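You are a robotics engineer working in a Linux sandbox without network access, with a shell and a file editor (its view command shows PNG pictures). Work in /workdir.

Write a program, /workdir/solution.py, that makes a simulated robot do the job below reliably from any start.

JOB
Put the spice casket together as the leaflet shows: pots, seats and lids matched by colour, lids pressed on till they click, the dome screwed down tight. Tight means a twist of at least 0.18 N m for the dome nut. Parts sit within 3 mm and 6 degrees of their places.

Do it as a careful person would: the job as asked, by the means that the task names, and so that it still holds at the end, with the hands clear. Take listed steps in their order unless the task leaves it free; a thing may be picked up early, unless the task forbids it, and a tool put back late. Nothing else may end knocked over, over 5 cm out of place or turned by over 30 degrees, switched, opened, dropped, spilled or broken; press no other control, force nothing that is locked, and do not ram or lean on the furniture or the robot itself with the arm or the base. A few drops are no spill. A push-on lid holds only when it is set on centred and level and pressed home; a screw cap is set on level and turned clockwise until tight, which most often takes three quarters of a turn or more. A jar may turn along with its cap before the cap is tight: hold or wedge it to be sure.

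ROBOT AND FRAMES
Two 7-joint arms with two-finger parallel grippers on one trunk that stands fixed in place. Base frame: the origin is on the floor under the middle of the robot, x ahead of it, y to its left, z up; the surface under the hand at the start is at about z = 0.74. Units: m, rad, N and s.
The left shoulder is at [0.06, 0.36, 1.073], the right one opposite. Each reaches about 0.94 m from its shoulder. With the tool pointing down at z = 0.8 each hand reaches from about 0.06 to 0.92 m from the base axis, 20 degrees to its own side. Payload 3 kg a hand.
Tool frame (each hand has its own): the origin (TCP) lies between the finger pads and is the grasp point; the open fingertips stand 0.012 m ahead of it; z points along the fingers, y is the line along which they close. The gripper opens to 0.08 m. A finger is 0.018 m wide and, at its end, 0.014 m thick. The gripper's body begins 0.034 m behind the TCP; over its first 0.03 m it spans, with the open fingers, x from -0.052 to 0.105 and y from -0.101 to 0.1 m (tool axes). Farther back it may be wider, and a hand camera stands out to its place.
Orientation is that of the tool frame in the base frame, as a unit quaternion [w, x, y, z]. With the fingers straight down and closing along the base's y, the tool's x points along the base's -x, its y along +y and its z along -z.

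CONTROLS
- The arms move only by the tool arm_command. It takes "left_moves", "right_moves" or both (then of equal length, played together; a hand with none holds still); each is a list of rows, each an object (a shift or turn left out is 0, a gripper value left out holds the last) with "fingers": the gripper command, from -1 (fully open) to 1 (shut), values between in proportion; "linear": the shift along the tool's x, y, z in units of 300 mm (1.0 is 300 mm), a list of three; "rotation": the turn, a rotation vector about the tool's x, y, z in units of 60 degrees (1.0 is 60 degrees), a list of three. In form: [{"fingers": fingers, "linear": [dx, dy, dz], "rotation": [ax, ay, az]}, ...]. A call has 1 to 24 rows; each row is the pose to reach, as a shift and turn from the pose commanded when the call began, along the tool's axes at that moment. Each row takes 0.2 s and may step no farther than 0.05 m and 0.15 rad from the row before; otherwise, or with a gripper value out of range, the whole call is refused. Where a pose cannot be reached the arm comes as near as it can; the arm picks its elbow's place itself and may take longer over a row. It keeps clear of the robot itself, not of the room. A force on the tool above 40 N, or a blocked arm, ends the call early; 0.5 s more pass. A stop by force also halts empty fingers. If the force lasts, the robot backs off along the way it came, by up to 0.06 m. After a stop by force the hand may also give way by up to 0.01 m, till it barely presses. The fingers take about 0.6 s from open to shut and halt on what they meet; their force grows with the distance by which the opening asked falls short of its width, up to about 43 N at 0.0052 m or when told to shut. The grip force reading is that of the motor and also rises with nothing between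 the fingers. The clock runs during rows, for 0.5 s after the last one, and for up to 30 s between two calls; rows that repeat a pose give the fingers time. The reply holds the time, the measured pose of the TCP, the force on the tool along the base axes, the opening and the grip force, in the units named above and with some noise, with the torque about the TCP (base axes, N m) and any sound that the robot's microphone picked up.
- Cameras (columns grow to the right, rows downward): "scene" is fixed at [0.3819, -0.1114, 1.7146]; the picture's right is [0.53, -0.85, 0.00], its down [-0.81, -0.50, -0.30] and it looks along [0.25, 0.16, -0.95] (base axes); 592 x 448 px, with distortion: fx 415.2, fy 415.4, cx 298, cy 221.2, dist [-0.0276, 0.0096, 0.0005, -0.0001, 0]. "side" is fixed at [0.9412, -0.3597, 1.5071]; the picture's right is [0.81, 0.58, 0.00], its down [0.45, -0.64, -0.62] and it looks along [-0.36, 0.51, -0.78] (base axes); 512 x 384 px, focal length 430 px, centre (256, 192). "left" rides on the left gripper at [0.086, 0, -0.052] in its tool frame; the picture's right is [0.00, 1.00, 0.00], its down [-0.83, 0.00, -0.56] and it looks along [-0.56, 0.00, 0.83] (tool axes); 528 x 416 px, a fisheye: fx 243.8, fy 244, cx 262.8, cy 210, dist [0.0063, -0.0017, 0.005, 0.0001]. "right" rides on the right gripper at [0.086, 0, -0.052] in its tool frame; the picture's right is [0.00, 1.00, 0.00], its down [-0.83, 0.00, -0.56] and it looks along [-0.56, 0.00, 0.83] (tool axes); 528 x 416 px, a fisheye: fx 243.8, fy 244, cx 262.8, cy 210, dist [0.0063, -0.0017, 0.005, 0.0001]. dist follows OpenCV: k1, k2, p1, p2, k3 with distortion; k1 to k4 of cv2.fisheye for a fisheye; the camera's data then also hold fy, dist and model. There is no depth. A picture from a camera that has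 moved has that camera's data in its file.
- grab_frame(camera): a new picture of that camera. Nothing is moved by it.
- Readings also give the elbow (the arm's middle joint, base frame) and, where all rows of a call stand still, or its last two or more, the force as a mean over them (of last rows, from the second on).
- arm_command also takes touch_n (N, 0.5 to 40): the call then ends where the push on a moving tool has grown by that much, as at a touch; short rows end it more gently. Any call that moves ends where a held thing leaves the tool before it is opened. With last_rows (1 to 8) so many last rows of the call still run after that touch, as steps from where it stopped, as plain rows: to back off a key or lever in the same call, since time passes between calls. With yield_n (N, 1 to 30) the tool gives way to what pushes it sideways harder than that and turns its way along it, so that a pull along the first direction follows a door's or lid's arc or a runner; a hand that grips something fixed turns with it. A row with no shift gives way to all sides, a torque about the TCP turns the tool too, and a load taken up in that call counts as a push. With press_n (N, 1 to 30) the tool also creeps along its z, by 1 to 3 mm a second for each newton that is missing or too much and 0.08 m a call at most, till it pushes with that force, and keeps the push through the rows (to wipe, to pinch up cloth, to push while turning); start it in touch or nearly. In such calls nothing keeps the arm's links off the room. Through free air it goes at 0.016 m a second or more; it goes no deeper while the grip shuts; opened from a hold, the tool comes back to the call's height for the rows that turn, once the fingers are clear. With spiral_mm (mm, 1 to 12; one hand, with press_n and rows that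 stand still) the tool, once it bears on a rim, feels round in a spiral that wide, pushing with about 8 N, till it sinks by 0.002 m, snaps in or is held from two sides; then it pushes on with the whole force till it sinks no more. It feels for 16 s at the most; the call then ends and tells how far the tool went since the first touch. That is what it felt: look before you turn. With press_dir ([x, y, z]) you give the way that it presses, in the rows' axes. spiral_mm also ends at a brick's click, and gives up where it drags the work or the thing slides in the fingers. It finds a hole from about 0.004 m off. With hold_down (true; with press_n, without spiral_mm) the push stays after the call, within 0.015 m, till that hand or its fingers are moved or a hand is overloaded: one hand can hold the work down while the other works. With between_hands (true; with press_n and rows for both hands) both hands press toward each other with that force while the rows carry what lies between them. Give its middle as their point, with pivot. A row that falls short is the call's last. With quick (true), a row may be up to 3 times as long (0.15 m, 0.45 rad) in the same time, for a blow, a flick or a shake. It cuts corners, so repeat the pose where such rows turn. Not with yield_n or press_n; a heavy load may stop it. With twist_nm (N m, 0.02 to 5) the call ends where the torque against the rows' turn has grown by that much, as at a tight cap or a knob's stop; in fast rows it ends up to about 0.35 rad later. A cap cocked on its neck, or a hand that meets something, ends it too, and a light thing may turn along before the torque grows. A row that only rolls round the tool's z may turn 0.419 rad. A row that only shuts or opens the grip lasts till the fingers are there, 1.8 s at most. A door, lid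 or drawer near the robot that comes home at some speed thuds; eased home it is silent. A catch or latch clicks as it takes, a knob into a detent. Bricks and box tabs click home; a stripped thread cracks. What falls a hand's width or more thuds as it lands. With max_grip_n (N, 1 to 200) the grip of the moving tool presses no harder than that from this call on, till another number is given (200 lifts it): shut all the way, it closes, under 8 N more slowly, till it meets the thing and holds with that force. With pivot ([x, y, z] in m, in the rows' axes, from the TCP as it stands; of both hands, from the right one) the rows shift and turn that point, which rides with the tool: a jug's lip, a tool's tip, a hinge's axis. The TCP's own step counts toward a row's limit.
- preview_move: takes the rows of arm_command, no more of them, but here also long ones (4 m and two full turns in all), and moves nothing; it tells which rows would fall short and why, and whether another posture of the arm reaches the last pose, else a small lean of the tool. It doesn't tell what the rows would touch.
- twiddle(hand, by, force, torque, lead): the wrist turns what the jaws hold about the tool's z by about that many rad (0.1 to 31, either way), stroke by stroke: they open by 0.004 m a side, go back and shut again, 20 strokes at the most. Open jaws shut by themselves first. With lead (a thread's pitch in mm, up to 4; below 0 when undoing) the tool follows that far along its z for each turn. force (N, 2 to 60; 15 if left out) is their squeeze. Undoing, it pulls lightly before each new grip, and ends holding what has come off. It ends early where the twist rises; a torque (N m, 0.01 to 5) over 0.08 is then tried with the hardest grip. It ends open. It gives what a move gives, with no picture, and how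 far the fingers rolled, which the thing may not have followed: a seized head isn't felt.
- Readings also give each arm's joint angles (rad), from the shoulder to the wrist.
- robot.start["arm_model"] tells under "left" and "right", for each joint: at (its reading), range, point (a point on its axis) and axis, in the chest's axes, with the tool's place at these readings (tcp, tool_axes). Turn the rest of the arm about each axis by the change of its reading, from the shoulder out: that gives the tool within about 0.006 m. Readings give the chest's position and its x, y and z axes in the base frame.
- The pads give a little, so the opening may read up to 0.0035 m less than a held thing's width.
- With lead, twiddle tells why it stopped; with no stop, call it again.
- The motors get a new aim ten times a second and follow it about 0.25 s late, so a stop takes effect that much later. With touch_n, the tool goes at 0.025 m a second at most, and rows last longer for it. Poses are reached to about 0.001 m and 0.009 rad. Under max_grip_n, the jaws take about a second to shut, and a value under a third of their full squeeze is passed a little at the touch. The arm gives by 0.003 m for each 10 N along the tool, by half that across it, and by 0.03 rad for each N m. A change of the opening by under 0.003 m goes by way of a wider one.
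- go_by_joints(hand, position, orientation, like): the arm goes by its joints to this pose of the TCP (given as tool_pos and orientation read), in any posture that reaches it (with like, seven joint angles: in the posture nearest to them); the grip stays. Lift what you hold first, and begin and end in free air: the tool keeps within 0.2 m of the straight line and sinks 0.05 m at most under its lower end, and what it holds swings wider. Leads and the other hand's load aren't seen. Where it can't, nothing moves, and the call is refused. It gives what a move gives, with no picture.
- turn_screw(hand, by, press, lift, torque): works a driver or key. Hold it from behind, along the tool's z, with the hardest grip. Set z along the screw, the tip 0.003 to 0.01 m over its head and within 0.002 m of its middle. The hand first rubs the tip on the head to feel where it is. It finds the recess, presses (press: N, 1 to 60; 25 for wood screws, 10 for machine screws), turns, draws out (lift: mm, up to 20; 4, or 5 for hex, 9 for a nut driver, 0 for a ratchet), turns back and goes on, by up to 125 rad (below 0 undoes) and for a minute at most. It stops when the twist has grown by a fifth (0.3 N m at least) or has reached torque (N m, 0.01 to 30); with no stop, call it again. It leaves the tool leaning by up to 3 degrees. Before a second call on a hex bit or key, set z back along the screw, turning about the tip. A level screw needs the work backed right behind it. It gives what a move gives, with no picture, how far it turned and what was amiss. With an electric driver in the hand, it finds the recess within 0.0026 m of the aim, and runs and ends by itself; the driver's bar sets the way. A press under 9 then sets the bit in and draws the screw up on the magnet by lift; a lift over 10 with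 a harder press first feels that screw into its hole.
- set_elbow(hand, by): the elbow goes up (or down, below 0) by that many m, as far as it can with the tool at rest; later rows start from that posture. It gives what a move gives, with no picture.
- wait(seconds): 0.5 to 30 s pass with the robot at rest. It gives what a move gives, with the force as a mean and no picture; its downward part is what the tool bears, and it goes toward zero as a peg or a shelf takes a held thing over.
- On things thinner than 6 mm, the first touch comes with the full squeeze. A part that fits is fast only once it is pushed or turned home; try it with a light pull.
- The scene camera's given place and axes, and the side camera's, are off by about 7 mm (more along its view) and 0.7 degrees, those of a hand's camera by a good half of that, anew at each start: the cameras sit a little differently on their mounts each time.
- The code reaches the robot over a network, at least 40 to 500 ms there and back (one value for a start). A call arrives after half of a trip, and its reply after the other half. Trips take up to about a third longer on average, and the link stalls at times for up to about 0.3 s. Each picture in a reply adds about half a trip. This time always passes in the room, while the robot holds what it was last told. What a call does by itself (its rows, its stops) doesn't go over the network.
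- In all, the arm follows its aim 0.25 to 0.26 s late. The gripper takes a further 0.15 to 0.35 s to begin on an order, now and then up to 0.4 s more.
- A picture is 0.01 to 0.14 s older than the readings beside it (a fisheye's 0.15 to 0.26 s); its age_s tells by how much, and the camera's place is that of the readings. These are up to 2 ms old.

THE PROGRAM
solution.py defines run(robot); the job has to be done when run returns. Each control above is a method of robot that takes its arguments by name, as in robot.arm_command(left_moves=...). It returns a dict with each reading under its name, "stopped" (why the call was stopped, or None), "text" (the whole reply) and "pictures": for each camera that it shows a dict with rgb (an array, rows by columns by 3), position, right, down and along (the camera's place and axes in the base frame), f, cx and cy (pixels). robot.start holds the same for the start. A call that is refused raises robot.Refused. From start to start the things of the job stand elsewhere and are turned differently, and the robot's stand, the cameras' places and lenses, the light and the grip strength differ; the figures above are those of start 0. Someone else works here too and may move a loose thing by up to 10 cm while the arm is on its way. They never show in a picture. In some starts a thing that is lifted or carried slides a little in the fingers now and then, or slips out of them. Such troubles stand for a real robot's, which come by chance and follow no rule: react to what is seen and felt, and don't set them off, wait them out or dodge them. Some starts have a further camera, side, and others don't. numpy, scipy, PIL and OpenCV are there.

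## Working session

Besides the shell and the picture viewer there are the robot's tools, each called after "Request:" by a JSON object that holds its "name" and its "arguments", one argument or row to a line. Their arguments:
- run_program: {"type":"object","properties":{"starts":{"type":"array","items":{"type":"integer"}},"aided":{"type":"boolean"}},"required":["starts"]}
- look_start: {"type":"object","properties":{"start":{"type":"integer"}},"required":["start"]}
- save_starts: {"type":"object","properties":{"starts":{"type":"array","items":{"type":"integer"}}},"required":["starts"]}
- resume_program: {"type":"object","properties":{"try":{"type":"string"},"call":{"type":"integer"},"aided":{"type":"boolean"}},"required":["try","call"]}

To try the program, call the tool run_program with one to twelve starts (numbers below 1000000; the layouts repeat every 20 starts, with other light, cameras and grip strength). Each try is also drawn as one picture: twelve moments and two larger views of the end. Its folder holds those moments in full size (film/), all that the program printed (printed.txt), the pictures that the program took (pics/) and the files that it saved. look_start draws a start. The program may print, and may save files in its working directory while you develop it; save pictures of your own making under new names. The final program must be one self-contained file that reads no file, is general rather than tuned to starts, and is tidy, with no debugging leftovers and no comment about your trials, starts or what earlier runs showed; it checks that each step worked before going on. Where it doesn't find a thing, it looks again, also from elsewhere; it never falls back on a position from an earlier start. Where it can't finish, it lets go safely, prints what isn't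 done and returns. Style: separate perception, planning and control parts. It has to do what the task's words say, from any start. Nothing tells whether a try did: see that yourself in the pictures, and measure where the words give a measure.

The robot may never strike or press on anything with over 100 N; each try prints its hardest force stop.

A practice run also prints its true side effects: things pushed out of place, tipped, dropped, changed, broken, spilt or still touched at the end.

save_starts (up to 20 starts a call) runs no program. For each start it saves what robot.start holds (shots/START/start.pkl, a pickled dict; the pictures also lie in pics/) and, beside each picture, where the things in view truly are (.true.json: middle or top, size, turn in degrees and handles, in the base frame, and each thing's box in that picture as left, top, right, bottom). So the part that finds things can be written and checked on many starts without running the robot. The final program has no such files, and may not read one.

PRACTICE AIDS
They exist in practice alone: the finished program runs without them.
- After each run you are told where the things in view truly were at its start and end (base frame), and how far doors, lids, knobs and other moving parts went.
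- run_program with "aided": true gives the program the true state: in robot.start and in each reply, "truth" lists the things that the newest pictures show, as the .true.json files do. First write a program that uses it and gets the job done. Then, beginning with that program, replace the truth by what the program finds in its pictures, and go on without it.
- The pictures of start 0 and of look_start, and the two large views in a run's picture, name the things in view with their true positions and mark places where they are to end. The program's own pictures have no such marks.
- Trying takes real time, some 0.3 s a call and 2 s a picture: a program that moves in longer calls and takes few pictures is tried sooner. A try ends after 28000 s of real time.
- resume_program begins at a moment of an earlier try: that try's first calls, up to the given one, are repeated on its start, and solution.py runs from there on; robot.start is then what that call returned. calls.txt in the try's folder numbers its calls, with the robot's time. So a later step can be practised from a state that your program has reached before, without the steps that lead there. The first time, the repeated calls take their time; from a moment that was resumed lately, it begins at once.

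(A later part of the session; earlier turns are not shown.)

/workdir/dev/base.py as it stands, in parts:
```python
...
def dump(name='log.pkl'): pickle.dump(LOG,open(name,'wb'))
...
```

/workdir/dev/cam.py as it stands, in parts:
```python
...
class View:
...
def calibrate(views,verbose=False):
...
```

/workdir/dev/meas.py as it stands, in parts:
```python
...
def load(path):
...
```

Request:
{"name": "run_program", "arguments": {
  "starts": [21,22,24,26,27,28,36,37,38,39],
  "aided": true
}}

```text
start 21: the program ran to its end; ended at 120 s after 112 calls; force stops 0; side effects: none; picture: runs/011_start21/film.png
truly, at the start (base frame, m): casket dish middle [0.617, 0.094, 0.807], turned -89.0 degrees; red spice pot middle [0.711, -0.028, 0.771], turned 73.0 degrees; green spice pot middle [0.469, -0.197, 0.759], turned 146.0 degrees; blue spice pot middle [0.485, -0.005, 0.766], turned 159.0 degrees; white spice pot middle [0.7, -0.116, 0.771], turned -89.0 degrees; engraved dome middle [0.615, 0.281, 0.796], turned -89.0 degrees; red pot lid middle [0.541, -0.177, 0.763], turned 93.0 degrees; green pot lid middle [0.622, -0.057, 0.763], turned 172.0 degrees; blue pot lid middle [0.701, -0.192, 0.763], turned -89.0 degrees; white pot lid middle [0.604, -0.131, 0.763], turned -166.0 degrees; dome nut middle [0.509, -0.104, 0.767], turned -18.0 degrees; tumbler middle [0.525, -0.363, 0.769], turned -90.0 degrees; tumbler middle [0.606, -0.363, 0.769], turned -90.0 degrees; tumbler middle [0.525, -0.444, 0.769], turned -90.0 degrees; tumbler middle [0.525, -0.282, 0.769], turned -90.0 degrees; tumbler middle [0.606, -0.444, 0.769], turned -90.0 degrees
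truly, at the end (base frame, m): casket dish middle [0.617, 0.094, 0.807], turned -89.0 degrees; red spice pot middle [0.711, -0.028, 0.771], turned 73.0 degrees; green spice pot middle [0.469, -0.197, 0.759], turned 146.0 degrees; blue spice pot middle [0.485, -0.005, 0.766], turned 159.0 degrees; white spice pot middle [0.7, -0.116, 0.771], turned -89.0 degrees; engraved dome middle [0.615, 0.281, 0.796], turned -89.0 degrees; red pot lid middle [0.541, -0.177, 0.763], turned 93.0 degrees; green pot lid middle [0.622, -0.057, 0.763], turned 172.0 degrees; blue pot lid middle [0.701, -0.192, 0.763], turned -89.0 degrees; white pot lid middle [0.604, -0.131, 0.763], turned -166.0 degrees; dome nut middle [0.509, -0.104, 0.767], turned -18.0 degrees; tumbler middle [0.525, -0.444, 0.769], turned -90.0 degrees; brown carton left wall middle [0.415, -0.59, 0.748], turned to 2.0 degrees (shut 90.0, open 0.0); brown carton left bottom flap middle [0.338, -0.59, 0.748], turned to 0.0 degrees (shut 90.0, open 0.0); brown carton left top flap middle [0.493, -0.59, 0.748], turned to 0.0 degrees (shut 90.0, open 0.0); brown carton middle [0.415, -0.62, 0.742], turned -90.0 degrees
truly, parts that move: brown carton left wall turns from 90 (shut) to 0 (open) degrees: 2 at the start, 2 to 2 on the way, 2 at the end; brown carton left bottom flap turns from 90 (shut) to 0 (open) degrees: 0 at the start, 0 to 0 on the way, 0 at the end; brown carton left top flap turns from 90 (shut) to 0 (open) degrees: 0 at the start, 0 to 0 on the way, 0 at the end
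['blue pot lid', 'blue spice pot', 'brown carton', 'brown carton left bottom flap', 'brown carton left top flap', 'brown carton left wall', 'casket dish', 'dome nut', 'engraved dome', 'green pot lid', 'green spice pot', 'red pot lid', 'red spice pot', 'tumbler', 'white pot lid', 'white spice pot']

start 22: the program ran to its end; ended at 166 s after 112 calls; force stops 0; side effects: none; picture: runs/011_start22/film.png
truly, at the start (base frame, m): casket dish middle [0.586, 0.242, 0.807], turned -3.0 degrees; red spice pot middle [0.737, 0.162, 0.771], turned 140.0 degrees; green spice pot middle [0.57, -0.034, 0.771], turned -113.0 degrees; blue spice pot middle [0.508, 0.105, 0.759], turned 139.0 degrees; white spice pot middle [0.77, 0.033, 0.771], turned -147.0 degrees; engraved dome middle [0.67, 0.442, 0.796], turned -90.0 degrees; red pot lid middle [0.497, 0.035, 0.751], turned 178.0 degrees; green pot lid middle [0.67, 0.12, 0.763], turned -90.0 degrees; blue pot lid middle [0.713, -0.033, 0.763], turned -88.0 degrees; white pot lid middle [0.67, 0.044, 0.763], turned -90.0 degrees; dome nut middle [0.756, -0.097, 0.755], turned -71.0 degrees; tumbler middle [0.575, -0.132, 0.769], turned -90.0 degrees; tumbler middle [0.575, -0.213, 0.769], turned -90.0 degrees; tumbler middle [0.656, -0.132, 0.769], turned -90.0 degrees; tumbler middle [0.656, -0.213, 0.769], turned -90.0 degrees; tumbler middle [0.575, -0.294, 0.769], turned -90.0 degrees
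truly, at the end (base frame, m): casket dish middle [0.586, 0.242, 0.807], turned -3.0 degrees; red spice pot middle [0.737, 0.162, 0.771], turned 140.0 degrees; green spice pot middle [0.57, -0.034, 0.771], turned -113.0 degrees; blue spice pot middle [0.508, 0.105, 0.759], turned 139.0 degrees; white spice pot middle [0.77, 0.033, 0.771], turned -147.0 degrees; engraved dome middle [0.67, 0.442, 0.796], turned -90.0 degrees; red pot lid middle [0.497, 0.035, 0.751], turned 178.0 degrees; green pot lid middle [0.67, 0.12, 0.763], turned -90.0 degrees; blue pot lid middle [0.713, -0.033, 0.763], turned -88.0 degrees; white pot lid middle [0.67, 0.044, 0.763], turned -90.0 degrees; dome nut middle [0.756, -0.097, 0.755], turned -71.0 degrees; brown carton left bottom flap middle [0.388, -0.44, 0.748], turned to 0.0 degrees (shut 90.0, open 0.0); brown carton front bottom flap middle [0.384, -0.47, 0.742], turned to 0.0 degrees (shut 90.0, open 0.0); brown carton left wall middle [0.465, -0.44, 0.748], turned to 2.0 degrees (shut 90.0, open 0.0); brown carton middle [0.465, -0.47, 0.742], turned -90.0 degrees; brown carton back bottom flap middle [0.384, -0.61, 0.751], turned to 0.0 degrees (shut 90.0, open 0.0)
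truly, parts that move: brown carton left bottom flap turns from 90 (shut) to 0 (open) degrees: 0 at the start, 0 to 0 on the way, 0 at the end; brown carton front bottom flap turns from 90 (shut) to 0 (open) degrees: 0 at the start, 0 to 0 on the way, 0 at the end; brown carton left wall turns from 90 (shut) to 0 (open) degrees: 2 at the start, 2 to 2 on the way, 2 at the end; brown carton back bottom flap turns from 90 (shut) to 0 (open) degrees: 0 at the start, 0 to 0 on the way, 0 at the end
['blue pot lid', 'blue spice pot', 'brown carton', 'brown carton back bottom flap', 'brown carton front bottom flap', 'brown carton left bottom flap', 'brown carton left wall', 'casket dish', 'dome nut', 'engraved dome', 'green pot lid', 'green spice pot', 'red pot lid', 'red spice pot', 'tumbler', 'white pot lid', 'white spice pot']
! r t 83.5 p [ 0.6577 -0.0085  1.0053] err [-22.2 -38.5   5. ] rot [ 0.003 -0.036  0.003] F [0.2, 0.5, -0.3] T [-0.01, 0.01, -0.01] w 0.0803 0.0 | None | right hand out of reach, approached as far as the arm can: row 14 (row 14: the arm is stretched; short by 0.045 m and 0.035 rad)

start 24: the program ran to its end; ended at 115 s after 112 calls; force stops 0; side effects: none; picture: runs/011_start24/film.png
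truly, at the start (base frame, m): casket dish middle [0.62, 0.105, 0.807], turned -90.0 degrees; red spice pot middle [0.7, -0.03, 0.771], turned -90.0 degrees; green spice pot middle [0.502, -0.212, 0.771], turned 15.0 degrees; blue spice pot middle [0.477, 0.055, 0.764], turned -96.0 degrees; white spice pot middle [0.7, -0.106, 0.771], turned -90.0 degrees; engraved dome middle [0.62, 0.292, 0.796], turned -90.0 degrees; red pot lid middle [0.508, -0.107, 0.763], turned 18.0 degrees; green pot lid middle [0.546, -0.02, 0.763], turned -109.0 degrees; blue pot lid middle [0.73, -0.172, 0.763], turned 30.0 degrees; white pot lid middle [0.62, -0.106, 0.763], turned -90.0 degrees; dome nut middle [0.661, -0.242, 0.755], turned -79.0 degrees; blue work board middle [0.62, 0.08, 0.746], turned -90.0 degrees; tumbler middle [0.525, -0.282, 0.769], turned -90.0 degrees; tumbler middle [0.525, -0.363, 0.769], turned -90.0 degrees; tumbler middle [0.606, -0.282, 0.769], turned -90.0 degrees; tumbler middle [0.606, -0.363, 0.769], turned -90.0 degrees
truly, at the end (base frame, m): casket dish middle [0.62, 0.105, 0.807], turned -90.0 degrees; red spice pot middle [0.7, -0.03, 0.771], turned -90.0 degrees; green spice pot middle [0.502, -0.212, 0.771], turned 15.0 degrees; blue spice pot middle [0.477, 0.055, 0.764], turned -96.0 degrees; white spice pot middle [0.7, -0.106, 0.771], turned -90.0 degrees; engraved dome middle [0.62, 0.292, 0.796], turned -90.0 degrees; red pot lid middle [0.508, -0.107, 0.763], turned 18.0 degrees; green pot lid middle [0.546, -0.02, 0.763], turned -109.0 degrees; blue pot lid middle [0.73, -0.172, 0.763], turned 30.0 degrees; white pot lid middle [0.62, -0.106, 0.763], turned -90.0 degrees; dome nut middle [0.661, -0.242, 0.755], turned -79.0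 degrees; tumbler middle [0.525, -0.444, 0.769], turned -90.0 degrees; brown carton left wall middle [0.415, -0.59, 0.748], turned to 2.0 degrees (shut 90.0, open 0.0); brown carton left bottom flap middle [0.338, -0.59, 0.748], turned to 0.0 degrees (shut 90.0, open 0.0); brown carton left top flap middle [0.493, -0.59, 0.748], turned to 0.0 degrees (shut 90.0, open 0.0); brown carton middle [0.415, -0.62, 0.742], turned -90.0 degrees
truly, parts that move: brown carton left wall turns from 90 (shut) to 0 (open) degrees: 2 at the start, 2 to 2 on the way, 2 at the end; brown carton left bottom flap turns from 90 (shut) to 0 (open) degrees: 0 at the start, 0 to 0 on the way, 0 at the end; brown carton left top flap turns from 90 (shut) to 0 (open) degrees: 0 at the start, 0 to 0 on the way, 0 at the end
['blue pot lid', 'blue spice pot', 'blue work board', 'brown carton', 'brown carton left bottom flap', 'brown carton left top flap', 'brown carton left wall', 'casket dish', 'dome nut', 'engraved dome', 'green pot lid', 'green spice pot', 'red pot lid', 'red spice pot', 'tumbler', 'white pot lid', 'white spice pot']

start 26: the program ran to its end; ended at 159 s after 112 calls; force stops 0; side effects: none; picture: runs/011_start26/film.png
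truly, at the start (base frame, m): casket dish middle [0.671, 0.055, 0.807], turned 178.0 degrees; red spice pot middle [0.669, -0.082, 0.771], turned 88.0 degrees; green spice pot middle [0.489, -0.251, 0.767], turned -53.0 degrees; blue spice pot middle [0.478, -0.009, 0.765], turned -29.0 degrees; white spice pot middle [0.7, -0.156, 0.771], turned -90.0 degrees; engraved dome middle [0.62, 0.242, 0.796], turned -90.0 degrees; red pot lid middle [0.475, -0.144, 0.751], turned -99.0 degrees; green pot lid middle [0.56, -0.085, 0.763], turned 178.0 degrees; blue pot lid middle [0.669, -0.24, 0.763], turned -149.0 degrees; white pot lid middle [0.563, -0.159, 0.763], turned 162.0 degrees; dome nut middle [0.443, -0.072, 0.755], turned -29.0 degrees; tumbler middle [0.525, -0.332, 0.769], turned -90.0 degrees; tumbler middle [0.525, -0.413, 0.769], turned -90.0 degrees; blue work board middle [0.62, 0.03, 0.746], turned -90.0 degrees; tumbler middle [0.606, -0.332, 0.769], turned -90.0 degrees; tumbler middle [0.606, -0.413, 0.769], turned -90.0 degrees
truly, at the end (base frame, m): casket dish middle [0.671, 0.055, 0.807], turned 178.0 degrees; red spice pot middle [0.669, -0.082, 0.771], turned 88.0 degrees; green spice pot middle [0.489, -0.251, 0.767], turned -53.0 degrees; blue spice pot middle [0.478, -0.009, 0.765], turned -29.0 degrees; white spice pot middle [0.7, -0.156, 0.771], turned -90.0 degrees; engraved dome middle [0.62, 0.242, 0.796], turned -90.0 degrees; red pot lid middle [0.475, -0.144, 0.751], turned -99.0 degrees; green pot lid middle [0.56, -0.085, 0.763], turned 178.0 degrees; blue pot lid middle [0.669, -0.24, 0.763], turned -149.0 degrees; white pot lid middle [0.563, -0.159, 0.763], turned 162.0 degrees; dome nut middle [0.443, -0.072,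 0.755], turned -29.0 degrees; tumbler middle [0.525, -0.494, 0.769], turned -90.0 degrees; tumbler middle [0.525, -0.413, 0.769], turned -90.0 degrees; brown carton left wall middle [0.415, -0.64, 0.748], turned to 2.0 degrees (shut 90.0, open 0.0); brown carton left bottom flap middle [0.338, -0.64, 0.748], turned to 0.0 degrees (shut 90.0, open 0.0); brown carton left top flap middle [0.493, -0.64, 0.748], turned to 0.0 degrees (shut 90.0, open 0.0)
truly, parts that move: brown carton left wall turns from 90 (shut) to 0 (open) degrees: 2 at the start, 2 to 2 on the way, 2 at the end; brown carton left bottom flap turns from 90 (shut) to 0 (open) degrees: 0 at the start, 0 to 0 on the way, 0 at the end; brown carton left top flap turns from 90 (shut) to 0 (open) degrees: 0 at the start, 0 to 0 on the way, 0 at the end
['blue pot lid', 'blue spice pot', 'blue work board', 'brown carton left bottom flap', 'brown carton left top flap', 'brown carton left wall', 'casket dish', 'dome nut', 'engraved dome', 'green pot lid', 'green spice pot', 'red pot lid', 'red spice pot', 'tumbler', 'white pot lid', 'white spice pot']

start 27: the program ran to its end; ended at 158 s after 112 calls; force stops 0; side effects: none; picture: runs/011_start27/film.png
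truly, at the start (base frame, m): casket dish middle [0.72, 0.255, 0.807], turned -90.0 degrees; red spice pot middle [0.8, 0.12, 0.771], turned -90.0 degrees; green spice pot middle [0.675, -0.06, 0.771], turned 14.0 degrees; blue spice pot middle [0.586, 0.184, 0.766], turned 174.0 degrees; white spice pot middle [0.8, 0.044, 0.771], turned -90.0 degrees; engraved dome middle [0.72, 0.442, 0.796], turned -90.0 degrees; red pot lid middle [0.556, 0.063, 0.751], turned 43.0 degrees; green pot lid middle [0.72, 0.12, 0.763], turned -90.0 degrees; blue pot lid middle [0.8, -0.032, 0.763], turned -90.0 degrees; white pot lid middle [0.732, 0.032, 0.763], turned -155.0 degrees; dome nut middle [0.808, -0.089, 0.755], turned -6.0 degrees; blue work board middle [0.72, 0.23, 0.746], turned -90.0 degrees; tumbler middle [0.625, -0.132, 0.769], turned -90.0 degrees; tumbler middle [0.625, -0.213, 0.769], turned -90.0 degrees; tumbler middle [0.625, -0.294, 0.769], turned -90.0 degrees; tumbler middle [0.706, -0.132, 0.769], turned -90.0 degrees
truly, at the end (base frame, m): casket dish middle [0.72, 0.255, 0.807], turned -90.0 degrees; red spice pot middle [0.8, 0.12, 0.771], turned -90.0 degrees; green spice pot middle [0.675, -0.06, 0.771], turned 14.0 degrees; blue spice pot middle [0.543, 0.157, 0.759], turned 180.0 degrees; white spice pot middle [0.8, 0.044, 0.771], turned -90.0 degrees; engraved dome middle [0.72, 0.442, 0.796], turned -90.0 degrees; red pot lid middle [0.556, 0.063, 0.751], turned 43.0 degrees; green pot lid middle [0.72, 0.12, 0.763], turned -90.0 degrees; blue pot lid middle [0.8, -0.032, 0.763], turned -90.0 degrees; white pot lid middle [0.732, 0.032, 0.763], turned -155.0 degrees; dome nut middle [0.808, -0.089, 0.755], turned -6.0 degrees;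 brown carton left bottom flap middle [0.438, -0.44, 0.748], turned to 0.0 degrees (shut 90.0, open 0.0); brown carton front bottom flap middle [0.434, -0.47, 0.742], turned to 0.0 degrees (shut 90.0, open 0.0); brown carton back bottom flap middle [0.434, -0.61, 0.751], turned to 0.0 degrees (shut 90.0, open 0.0); brown carton left wall middle [0.515, -0.44, 0.748], turned to 2.0 degrees (shut 90.0, open 0.0); brown carton middle [0.515, -0.47, 0.742], turned -90.0 degrees
truly, parts that move: brown carton left bottom flap turns from 90 (shut) to 0 (open) degrees: 0 at the start, 0 to 0 on the way, 0 at the end; brown carton front bottom flap turns from 90 (shut) to 0 (open) degrees: 0 at the start, 0 to 0 on the way, 0 at the end; brown carton back bottom flap turns from 90 (shut) to 0 (open) degrees: 0 at the start, 0 to 0 on the way, 0 at the end; brown carton left wall turns from 90 (shut) to 0 (open) degrees: 2 at the start, 2 to 2 on the way, 2 at the end
['blue pot lid', 'blue spice pot', 'blue work board', 'brown carton', 'brown carton back bottom flap', 'brown carton front bottom flap', 'brown carton left bottom flap', 'brown carton left wall', 'casket dish', 'dome nut', 'engraved dome', 'green pot lid', 'green spice pot', 'red pot lid', 'red spice pot', 'tumbler', 'white pot lid', 'white spice pot']
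! r t 80.2 p [ 0.6819 -0.0457  1.0111] err [-48.  -75.7  10.8] rot [ 0.002 -0.079  0.001] F [-0.1, -0.2, 0.0] T [0.01, 0.03, 0.0] w 0.0799 0.0 | None | right hand out of reach, approached as far as the arm can: row 13 (row 13: the arm is stretched; short by 0.047 m and 0.035 rad)
! r t 106.2 p [0.7049 0.0333 0.9532] err [  5.8 -28.5  -7.2] rot [0.141 0.039 0.071] F [-0.4, -0.2, 0.6] T [-0.05, -0.02, 0.0] w 0.0799 0.1 | None | right hand out of reach, approached as far as the arm can: row 4 (row 4: the arm is stretched; short by 0.007 m and 0.035 rad)

start 28: the program ran to its end; ended at 166 s after 112 calls; force stops 0; side effects: none; picture: runs/011_start28/film.png
truly, at the start (base frame, m): casket dish middle [0.717, 0.15, 0.807], turned -91.0 degrees; red spice pot middle [0.795, 0.014, 0.771], turned -91.0 degrees; green spice pot middle [0.633, -0.136, 0.771], turned -91.0 degrees; blue spice pot middle [0.635, 0.016, 0.771], turned -91.0 degrees; white spice pot middle [0.794, -0.062, 0.771], turned -91.0 degrees; engraved dome middle [0.719, 0.337, 0.796], turned -91.0 degrees; red pot lid middle [0.634, -0.06, 0.763], turned -91.0 degrees; green pot lid middle [0.731, 0.008, 0.763], turned 100.0 degrees; blue pot lid middle [0.895, -0.151, 0.751], turned 31.0 degrees; white pot lid middle [0.699, -0.085, 0.763], turned -173.0 degrees; dome nut middle [0.551, 0.004, 0.755], turned -160.0 degrees; tumbler middle [0.625, -0.313, 0.769], turned -90.0 degrees; tumbler middle [0.625, -0.232, 0.769], turned -90.0 degrees; tumbler middle [0.625, -0.394, 0.769], turned -90.0 degrees; tumbler middle [0.706, -0.313, 0.769], turned -90.0 degrees; tumbler middle [0.706, -0.232, 0.769], turned -90.0 degrees
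truly, at the end (base frame, m): casket dish middle [0.717, 0.15, 0.807], turned -91.0 degrees; red spice pot middle [0.795, 0.014, 0.771], turned -91.0 degrees; green spice pot middle [0.633, -0.136, 0.771], turned -91.0 degrees; blue spice pot middle [0.635, 0.016, 0.771], turned -91.0 degrees; white spice pot middle [0.794, -0.062, 0.771], turned -91.0 degrees; engraved dome middle [0.719, 0.337, 0.796], turned -91.0 degrees; red pot lid middle [0.634, -0.06, 0.763], turned -91.0 degrees; green pot lid middle [0.731, 0.008, 0.763], turned 100.0 degrees; blue pot lid middle [0.895, -0.151, 0.751], turned 31.0 degrees; white pot lid middle [0.699, -0.085, 0.763], turned -173.0 degrees; dome nut middle [0.551, 0.004, 0.755], turned -160.0 degrees; brown carton left bottom flap middle [0.438, -0.54, 0.748], turned to 0.0 degrees (shut 90.0, open 0.0); brown carton front bottom flap middle [0.434, -0.57, 0.742], turned to 0.0 degrees (shut 90.0, open 0.0); brown carton left wall middle [0.515, -0.54, 0.748], turned to 2.0 degrees (shut 90.0, open 0.0); brown carton middle [0.515, -0.57, 0.742], turned -90.0 degrees; brown carton left top flap middle [0.592, -0.54, 0.748], turned to 0.0 degrees (shut 90.0, open 0.0)
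truly, parts that move: brown carton left bottom flap turns from 90 (shut) to 0 (open) degrees: 0 at the start, 0 to 0 on the way, 0 at the end; brown carton front bottom flap turns from 90 (shut) to 0 (open) degrees: 0 at the start, 0 to 0 on the way, 0 at the end; brown carton left wall turns from 90 (shut) to 0 (open) degrees: 2 at the start, 2 to 2 on the way, 2 at the end; brown carton left top flap turns from 90 (shut) to 0 (open) degrees: 0 at the start, 0 to 0 on the way, 0 at the end
['blue pot lid', 'blue spice pot', 'brown carton', 'brown carton front bottom flap', 'brown carton left bottom flap', 'brown carton left top flap', 'brown carton left wall', 'casket dish', 'dome nut', 'engraved dome', 'green pot lid', 'green spice pot', 'red pot lid', 'red spice pot', 'tumbler', 'white pot lid', 'white spice pot']
! l t 9.5 p [0.7191 0.2117 1.002 ] err [-9.8  6.7  1.7] rot [-0.001 -0.012 -0.002] F [0.1, -0.6, -0.4] T [-0.05, -0.01, -0.02] w 0.0802 0.0 | None | left hand out of reach, approached as far as the arm can: row 10 (row 10: the arm is stretched; short by 0.013 m and 0.017 rad)
! r t 93.0 p [ 0.7008 -0.1118  1.0067] err [-28.1 -36.8   6.4] rot [-0.002 -0.049  0.001] F [-0.1, 0.9, -0.7] T [0.0, -0.01, 0.01] w 0.08 0.1 | None | right hand out of reach, approached as far as the arm can: row 12 (row 12: the arm is stretched; short by 0.006 m and 0.0 rad)

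start 36: the program ran to its end; ended at 118 s after 112 calls; force stops 0; side effects: none; picture: runs/011_start36/film.png
truly, at the start (base frame, m): casket dish middle [0.72, 0.105, 0.807], turned -90.0 degrees; red spice pot middle [0.8, -0.03, 0.771], turned -90.0 degrees; green spice pot middle [0.621, -0.21, 0.771], turned 0.0 degrees; blue spice pot middle [0.555, 0.042, 0.759], turned -45.0 degrees; white spice pot middle [0.8, -0.106, 0.771], turned -90.0 degrees; engraved dome middle [0.72, 0.292, 0.796], turned -90.0 degrees; red pot lid middle [0.631, -0.079, 0.763], turned -59.0 degrees; green pot lid middle [0.72, -0.03, 0.763], turned -90.0 degrees; blue pot lid middle [0.8, -0.182, 0.763], turned -90.0 degrees; white pot lid middle [0.72, -0.106, 0.763], turned -90.0 degrees; dome nut middle [0.858, -0.245, 0.755], turned -163.0 degrees; tumbler middle [0.625, -0.282, 0.769], turned -90.0 degrees; tumbler middle [0.625, -0.363, 0.769], turned -90.0 degrees; tumbler middle [0.706, -0.282, 0.769], turned -90.0 degrees; tumbler middle [0.706, -0.363, 0.769], turned -90.0 degrees; tumbler middle [0.625, -0.444, 0.769], turned -90.0 degrees
truly, at the end (base frame, m): casket dish middle [0.72, 0.105, 0.807], turned -90.0 degrees; red spice pot middle [0.8, -0.03, 0.771], turned -90.0 degrees; green spice pot middle [0.621, -0.21, 0.771], turned 0.0 degrees; blue spice pot middle [0.555, 0.042, 0.759], turned -45.0 degrees; white spice pot middle [0.8, -0.106, 0.771], turned -90.0 degrees; engraved dome middle [0.72, 0.292, 0.796], turned -90.0 degrees; red pot lid middle [0.631, -0.079, 0.763], turned -59.0 degrees; green pot lid middle [0.72, -0.03, 0.763], turned -90.0 degrees; blue pot lid middle [0.8, -0.182, 0.763], turned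 -90.0 degrees; white pot lid middle [0.72, -0.106, 0.763], turned -90.0 degrees; dome nut middle [0.858, -0.245, 0.755], turned -163.0 degrees; brown carton left bottom flap middle [0.438, -0.59, 0.748], turned to 0.0 degrees (shut 90.0, open 0.0); brown carton front bottom flap middle [0.434, -0.62, 0.742], turned to 0.0 degrees (shut 90.0, open 0.0); brown carton left wall middle [0.515, -0.59, 0.748], turned to 2.0 degrees (shut 90.0, open 0.0); tumbler middle [0.625, -0.444, 0.769], turned -90.0 degrees; brown carton left top flap middle [0.593, -0.59, 0.748], turned to 0.0 degrees (shut 90.0, open 0.0)
truly, parts that move: brown carton left bottom flap turns from 90 (shut) to 0 (open) degrees: 0 at the start, 0 to 0 on the way, 0 at the end; brown carton front bottom flap turns from 90 (shut) to 0 (open) degrees: 0 at the start, 0 to 0 on the way, 0 at the end; brown carton left wall turns from 90 (shut) to 0 (open) degrees: 2 at the start, 2 to 2 on the way, 2 at the end; brown carton left top flap turns from 90 (shut) to 0 (open) degrees: 0 at the start, 0 to 0 on the way, 0 at the end; brown carton front top flap turns from 90 (shut) to 0 (open) degrees: 0 at the start, 0 to 0 on the way, 0 at the end
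['blue pot lid', 'blue spice pot', 'brown carton', 'brown carton front bottom flap', 'brown carton left bottom flap', 'brown carton left wall', 'casket dish', 'dome nut', 'engraved dome', 'green pot lid', 'green spice pot', 'red pot lid', 'red spice pot', 'tumbler', 'white pot lid', 'white spice pot']
! l t 8.0 p [0.7142 0.1751 1.0036] err [-15.7  15.1   3.3] rot [ 0.002 -0.026 -0.001] F [0.6, 0.2, 1.2] T [0.05, 0.01, -0.01] w 0.0802 0.1 | None | left hand out of reach, approached as far as the arm can: row 11 (row 11: the arm is stretched; short by 0.023 m and 0.017 rad)
! r t 62.2 p [ 0.7082 -0.1444  1.0045] err [-21.7 -24.4   4.2] rot [ 0.    -0.034  0.   ] F [-0.1, -0.3, 0.5] T [-0.01, -0.01, 0.0] w 0.0798 0.0 | None | right hand out of reach, approached as far as the arm can: row 12 (row 12: the arm is stretched; short by 0.033 m and 0.035 rad)

start 37: the program ran to its end; ended at 149 s after 112 calls; force stops 0; side effects: none; picture: runs/011_start37/film.png
truly, at the start (base frame, m): casket dish middle [0.546, 0.163, 0.807], turned -88.0 degrees; red spice pot middle [0.692, 0.049, 0.771], turned -156.0 degrees; green spice pot middle [0.45, -0.083, 0.759], turned 101.0 degrees; blue spice pot middle [0.484, 0.041, 0.766], turned 68.0 degrees; white spice pot middle [0.7, -0.056, 0.771], turned -90.0 degrees; engraved dome middle [0.62, 0.342, 0.796], turned -90.0 degrees; red pot lid middle [0.516, -0.06, 0.763], turned 2.0 degrees; green pot lid middle [0.605, 0.005, 0.763], turned -78.0 degrees; blue pot lid middle [0.696, -0.164, 0.763], turned -107.0 degrees; white pot lid middle [0.62, -0.056, 0.763], turned -90.0 degrees; dome nut middle [0.483, -0.172, 0.755], turned -60.0 degrees; tumbler middle [0.525, -0.232, 0.769], turned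 -90.0 degrees; tumbler middle [0.606, -0.232, 0.769], turned -90.0 degrees; blue work board middle [0.62, 0.13, 0.746], turned -90.0 degrees; tumbler middle [0.525, -0.313, 0.769], turned -90.0 degrees; tumbler middle [0.606, -0.313, 0.769], turned -90.0 degrees
truly, at the end (base frame, m): casket dish middle [0.546, 0.163, 0.807], turned -88.0 degrees; red spice pot middle [0.692, 0.049, 0.771], turned -156.0 degrees; green spice pot middle [0.45, -0.083, 0.759], turned 101.0 degrees; blue spice pot middle [0.484, 0.041, 0.766], turned 68.0 degrees; white spice pot middle [0.7, -0.056, 0.771], turned -90.0 degrees; engraved dome middle [0.62, 0.342, 0.796], turned -90.0 degrees; red pot lid middle [0.516, -0.06, 0.763], turned 2.0 degrees; green pot lid middle [0.605, 0.005, 0.763], turned -78.0 degrees; blue pot lid middle [0.696, -0.164, 0.763], turned -107.0 degrees; white pot lid middle [0.62, -0.056, 0.763], turned -90.0 degrees; dome nut middle [0.483, -0.172, 0.755], turned -60.0 degrees; brown carton left wall middle [0.415, -0.54, 0.748], turned to 2.0 degrees (shut 90.0, open 0.0); brown carton left bottom flap middle [0.338, -0.54, 0.748], turned to 0.0 degrees (shut 90.0, open 0.0); brown carton middle [0.415, -0.57, 0.742], turned -90.0 degrees; brown carton left top flap middle [0.492, -0.54, 0.748], turned to 0.0 degrees (shut 90.0, open 0.0); brown carton front bottom flap middle [0.334, -0.57, 0.742], turned to 0.0 degrees (shut 90.0, open 0.0)
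truly, parts that move: brown carton left wall turns from 90 (shut) to 0 (open) degrees: 2 at the start, 2 to 2 on the way, 2 at the end; brown carton left bottom flap turns from 90 (shut) to 0 (open) degrees: 0 at the start, 0 to 0 on the way, 0 at the end; brown carton left top flap turns from 90 (shut) to 0 (open) degrees: 0 at the start, 0 to 0 on the way, 0 at the end; brown carton front bottom flap turns from 90 (shut) to 0 (open) degrees: 0 at the start, 0 to 0 on the way, 0 at the end
['blue pot lid', 'blue spice pot', 'blue work board', 'brown carton', 'brown carton front bottom flap', 'brown carton left bottom flap', 'brown carton left top flap', 'brown carton left wall', 'casket dish', 'dome nut', 'engraved dome', 'green pot lid', 'green spice pot', 'red pot lid', 'red spice pot', 'tumbler', 'white pot lid', 'white spice pot']

start 38: the program ran to its end; ended at 133 s after 112 calls; force stops 0; side effects: none; picture: runs/011_start38/film.png
truly, at the start (base frame, m): casket dish middle [0.618, 0.235, 0.807], turned -1.0 degrees; red spice pot middle [0.7, 0.12, 0.771], turned -90.0 degrees; green spice pot middle [0.477, -0.063, 0.765], turned -118.0 degrees; blue spice pot middle [0.51, 0.115, 0.771], turned -85.0 degrees; white spice pot middle [0.7, 0.044, 0.771], turned -90.0 degrees; engraved dome middle [0.62, 0.442, 0.796], turned -90.0 degrees; red pot lid middle [0.54, 0.044, 0.763], turned -90.0 degrees; green pot lid middle [0.62, 0.12, 0.763], turned -90.0 degrees; blue pot lid middle [0.751, -0.04, 0.759], turned -56.0 degrees; white pot lid middle [0.62, 0.044, 0.763], turned -90.0 degrees; dome nut middle [0.448, 0.093, 0.755], turned -178.0 degrees; tumbler middle [0.606, -0.132, 0.769], turned -90.0 degrees;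 tumbler middle [0.606, -0.213, 0.769], turned -90.0 degrees; tumbler middle [0.525, -0.132, 0.769], turned -90.0 degrees; blue work board middle [0.62, 0.23, 0.746], turned -90.0 degrees; tumbler middle [0.525, -0.213, 0.769], turned -90.0 degrees
truly, at the end (base frame, m): casket dish middle [0.618, 0.235, 0.807], turned -1.0 degrees; red spice pot middle [0.7, 0.12, 0.771], turned -90.0 degrees; green spice pot middle [0.477, -0.063, 0.765], turned -118.0 degrees; blue spice pot middle [0.51, 0.115, 0.771], turned -85.0 degrees; white spice pot middle [0.7, 0.044, 0.771], turned -90.0 degrees; engraved dome middle [0.62, 0.442, 0.796], turned -90.0 degrees; red pot lid middle [0.54, 0.044, 0.763], turned -90.0 degrees; green pot lid middle [0.62, 0.12, 0.763], turned -90.0 degrees; blue pot lid middle [0.751, -0.04, 0.759], turned -56.0 degrees; white pot lid middle [0.62, 0.044, 0.763], turned -90.0 degrees; dome nut middle [0.448, 0.093, 0.755], turned -178.0 degrees; brown carton left wall middle [0.415, -0.44, 0.748], turned to 2.0 degrees (shut 90.0, open 0.0); brown carton middle [0.415, -0.47, 0.742], turned -90.0 degrees; brown carton left bottom flap middle [0.338, -0.44, 0.748], turned to 0.0 degrees (shut 90.0, open 0.0); brown carton front bottom flap middle [0.334, -0.47, 0.742], turned to 0.0 degrees (shut 90.0, open 0.0); brown carton back wall middle [0.415, -0.61, 0.751], turned to 178.0 degrees (shut 90.0, open 0.0)
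truly, parts that move: brown carton left wall turns from 90 (shut) to 0 (open) degrees: 2 at the start, 2 to 2 on the way, 2 at the end; brown carton left bottom flap turns from 90 (shut) to 0 (open) degrees: 0 at the start, 0 to 0 on the way, 0 at the end; brown carton front bottom flap turns from 90 (shut) to 0 (open) degrees: 0 at the start, 0 to 0 on the way, 0 at the end; brown carton back wall turns from 90 (shut) to 0 (open) degrees: 178 at the start, 178 to 178 on the way, 178 at the end
['blue pot lid', 'blue spice pot', 'blue work board', 'brown carton', 'brown carton back wall', 'brown carton front bottom flap', 'brown carton left bottom flap', 'brown carton left wall', 'casket dish', 'dome nut', 'engraved dome', 'green pot lid', 'green spice pot', 'red pot lid', 'red spice pot', 'tumbler', 'white pot lid', 'white spice pot']

start 39: the program ran to its end; ended at 128 s after 112 calls; force stops 0; side effects: none; picture: runs/011_start39/film.png
truly, at the start (base frame, m): casket dish middle [0.67, 0.155, 0.807], turned -90.0 degrees; red spice pot middle [0.75, 0.02, 0.771], turned -90.0 degrees; green spice pot middle [0.498, -0.132, 0.759], turned -20.0 degrees; blue spice pot middle [0.517, 0.037, 0.759], turned -142.0 degrees; white spice pot middle [0.769, -0.06, 0.771], turned 164.0 degrees; engraved dome middle [0.67, 0.342, 0.796], turned -90.0 degrees; red pot lid middle [0.573, -0.067, 0.763], turned -40.0 degrees; green pot lid middle [0.67, 0.02, 0.763], turned -90.0 degrees; blue pot lid middle [0.746, -0.18, 0.759], turned -20.0 degrees; white pot lid middle [0.686, -0.044, 0.763], turned 164.0 degrees; dome nut middle [0.588, -0.131, 0.767], turned 53.0 degrees; tumbler middle [0.575, -0.394, 0.769], turned -90.0 degrees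; tumbler middle [0.575, -0.313, 0.769], turned -90.0 degrees; tumbler middle [0.656, -0.394, 0.769], turned -90.0 degrees; tumbler middle [0.656, -0.313, 0.769], turned -90.0 degrees; shipping label middle [0.693, -0.52, 0.815], turned -90.0 degrees
truly, at the end (base frame, m): casket dish middle [0.67, 0.155, 0.807], turned -90.0 degrees; red spice pot middle [0.75, 0.02, 0.771], turned -90.0 degrees; green spice pot middle [0.498, -0.132, 0.759], turned -20.0 degrees; blue spice pot middle [0.517, 0.037, 0.759], turned -142.0 degrees; white spice pot middle [0.769, -0.06, 0.771], turned 164.0 degrees; engraved dome middle [0.67, 0.342, 0.796], turned -90.0 degrees; red pot lid middle [0.573, -0.067, 0.763], turned -40.0 degrees; green pot lid middle [0.67, 0.02, 0.763], turned -90.0 degrees; blue pot lid middle [0.746, -0.18, 0.759], turned -20.0 degrees; white pot lid middle [0.686, -0.044, 0.763], turned 164.0 degrees; dome nut middle [0.588, -0.131, 0.767], turned 53.0 degrees; brown carton left bottom flap middle [0.388, -0.54, 0.748], turned to 0.0 degrees (shut 90.0, open 0.0); brown carton left wall middle [0.465, -0.54, 0.748], turned to 2.0 degrees (shut 90.0, open 0.0); brown carton front bottom flap middle [0.384, -0.57, 0.742], turned to 0.0 degrees (shut 90.0, open 0.0); brown carton middle [0.465, -0.57, 0.742], turned -90.0 degrees; brown carton left top flap middle [0.543, -0.54, 0.748], turned to 0.0 degrees (shut 90.0, open 0.0)
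truly, parts that move: brown carton left bottom flap turns from 90 (shut) to 0 (open) degrees: 0 at the start, 0 to 0 on the way, 0 at the end; brown carton left wall turns from 90 (shut) to 0 (open) degrees: 2 at the start, 2 to 2 on the way, 2 at the end; brown carton front bottom flap turns from 90 (shut) to 0 (open) degrees: 0 at the start, 0 to 0 on the way, 0 at the end; brown carton left top flap turns from 90 (shut) to 0 (open) degrees: 0 at the start, 0 to 0 on the way, 0 at the end
['blue pot lid', 'blue spice pot', 'brown carton', 'brown carton front bottom flap', 'brown carton left bottom flap', 'brown carton left top flap', 'brown carton left wall', 'casket dish', 'dome nut', 'engraved dome', 'green pot lid', 'green spice pot', 'red pot lid', 'red spice pot', 'shipping label', 'tumbler', 'white pot lid', 'white spice pot']
```

```bash
cd /workdir; ls runs; ls runs/010_start30 runs/010_start30/pics | head -30
```

```text
002_start0
003_start0
004_start8
005_start13
006_start13
007_start13
008_start13
009_start13
010_start25
010_start30
010_start31
010_start32
011_start21
011_start22
011_start24
011_start26
011_start27
011_start28
011_start36
011_start37
011_start38
011_start39
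runs/010_start30:
calls.txt
film
film.png
log.pkl
pics
printed.txt
solution.py
truth.pkl

runs/010_start30/pics:
000_left.json
000_left.png
000_right.json
000_right.png
000_scene.json
000_scene.png
000_side.json
000_side.png
003_scene.json
003_scene.png
006_left.json
006_left.png
010_left.json
010_left.png
013_left.json
013_left.png
017_left.json
017_left.png
020_left.json
```

```bash
cd /workdir; mkdir -p data; cat > dev/prep.py <<'E'
import sys; sys.path.insert(0,'dev')
from cam import *
import glob,os
for f in sorted(glob.glob('runs/01[01]_start*/log.pkl')):
    s=int(f.split('start')[1].split('/')[0]); L=pickle.load(open(f,'rb')); M={}
    for side in ('left','right'):
        print(s,side,end=' ')
        M[side],X=calibrate([View(e['pic']) for e in L if e['cam']==side and e['tag']=='cal'],True)
    pickle.dump((L,M),open(f'data/{s}.pkl','wb'))
E
python dev/prep.py; python - <<'E'
import pickle,glob,cv2,numpy as np
ims=[]
for f in sorted(glob.glob('/workdir/data/*.pkl')):
    L,M=pickle.load(open(f,'rb'))
    for side in ('left','right'):
        e=[e for e in L if e['cam']==side][7]
        im=np.ascontiguousarray(e['pic']['rgb'][::-1,::-1,::-1][40:360,60:468]); cv2.putText(im,f[-6:-4]+side,(5,20),0,0.6,(0,255,255),2); ims.append(cv2.resize(im,None,fx=.8,fy=.8,interpolation=cv2.INTER_AREA))
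while len(ims)%6: ims.append(ims[0]*0)
cv2.imwrite('/workdir/v/a.png',np.vstack([np.hstack(ims[i:i+6]) for i in range(0,len(ims),6)]))
E
```

```text
25 left 3037 1809 rms 0.30 [-2.96 -3.7  -5.8  -0.35  5.33  1.3 ] sd [0.08 0.1  0.37 0.26 0.21 0.4 ]
25 right 3366 2033 rms 0.29 [-0.23  1.38 10.22 -6.72 -6.76  4.55] sd [0.07 0.09 0.28 0.23 0.19 0.36]
30 left 2801 1593 rms 0.32 [ 0.89  1.69 -7.16  3.56 -4.33 -0.67] sd [0.11 0.11 0.4  0.29 0.26 0.43]
30 right 3688 2366 rms 0.29 [ 0.38  4.79  5.25 -3.53 -2.88  6.22] sd [0.07 0.09 0.2  0.22 0.18 0.33]
31 left 2722 1470 rms 0.29 [ -1.46  -1.27  -4.52 -11.03   4.97  -3.8 ] sd [0.1  0.1  0.39 0.25 0.24 0.37]
31 right 4098 2834 rms 0.28 [-0.02 -0.91 -1.13 -4.25 -0.56 -4.79] sd [0.06 0.08 0.2  0.2  0.16 0.33]
32 left 3681 2527 rms 0.28 [-3.34  1.94  3.62  2.15 -2.77  4.92] sd [0.07 0.08 0.26 0.19 0.17 0.3 ]
32 right 3600 2231 rms 0.29 [ 3.62 -0.26 -8.28  2.88  0.71  0.15] sd [0.07 0.1  0.17 0.25 0.19 0.36]
21 left 3057 1779 rms 0.29 [ 0.33 -1.31 -0.71  2.75 -4.03 -4.6 ] sd [0.08 0.1  0.34 0.26 0.22 0.42]
21 right 3641 2382 rms 0.31 [-1.    0.43 -3.27  5.07 -9.57  2.85] sd [0.08 0.1  0.31 0.27 0.21 0.42]
22 left 3381 2077 rms 0.28 [ 3.12  1.43 -1.28  0.34 -0.93  0.19] sd [0.07 0.08 0.3  0.22 0.18 0.34]
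22 right 3585 2280 rms 0.29 [ 1.5   2.44 -2.25  5.25  5.41 -1.86] sd [0.07 0.09 0.22 0.23 0.18 0.36]
24 left 3100 1785 rms 0.29 [ 2.49  2.46 -1.95 -0.86 -3.93 -3.39] sd [0.08 0.1  0.33 0.25 0.2  0.38]
24 right 4158 2944 rms 0.28 [ 2.73  1.26  8.84 -4.31  0.88 -6.02] sd [0.06 0.08 0.22 0.21 0.15 0.34]
26 left 2872 1658 rms 0.30 [  0.67  -0.52 -11.93   0.37  -2.58  -2.33] sd [0.09 0.12 0.4  0.3  0.22 0.42]
26 right 3167 2027 rms 0.31 [ 0.93  1.93 -8.27 -3.24 -1.93  0.  ] sd [0.09 0.11 0.34 0.29 0.23 0.45]
27 left 3004 1759 rms 0.29 [-1.17 -0.81  1.04 -1.03  7.36  1.01] sd [0.08 0.1  0.33 0.26 0.21 0.4 ]
27 right 4238 2845 rms 0.27 [ 0.78  5.04 -8.67 -2.    2.37  2.32] sd [0.06 0.09 0.14 0.22 0.15 0.32]
28 left 2855 1589 rms 0.30 [-4.54  1.67 -1.02 -0.6   3.29  2.54] sd [0.09 0.11 0.37 0.28 0.23 0.43]
28 right 3525 2291 rms 0.28 [ 0.45 -5.57 -0.23 -4.44 -3.58  0.08] sd [0.07 0.09 0.21 0.23 0.17 0.35]
36 left 2531 1369 rms 0.33 [ 0.26 -0.42  4.56  5.07  0.55  7.65] sd [0.11 0.13 0.43 0.35 0.27 0.48]
36 right 3902 2580 rms 0.28 [ 3.43 -3.8  -5.71 -2.4  10.03  1.49] sd [0.06 0.09 0.22 0.24 0.17 0.37]
37 left 3065 2007 rms 0.31 [-0.44 -0.02 -7.04 -0.35 -0.98  0.6 ] sd [0.09 0.11 0.37 0.27 0.22 0.37]
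37 right 3400 2182 rms 0.30 [ 0.84  4.07  3.81 -1.59  2.42  4.47] sd [0.08 0.1  0.31 0.25 0.21 0.4 ]
38 left 3095 1871 rms 0.30 [ 5.21 -2.67  1.78 -7.27  2.3  -0.86] sd [0.08 0.1  0.33 0.24 0.2  0.39]
38 right 3661 2340 rms 0.29 [-1.94  0.39 -5.33 -0.43  0.71 -1.56] sd [0.07 0.1  0.27 0.23 0.18 0.37]
39 left 3401 2015 rms 0.30 [-0.84  2.52 -6.34 -9.11  2.1   0.86] sd [0.08 0.09 0.34 0.24 0.19 0.36]
39 right 4291 2973 rms 0.28 [ 2.81  0.12 -5.66 -4.47 -0.52 -3.79] sd [0.06 0.08 0.23 0.2  0.16 0.33]
```

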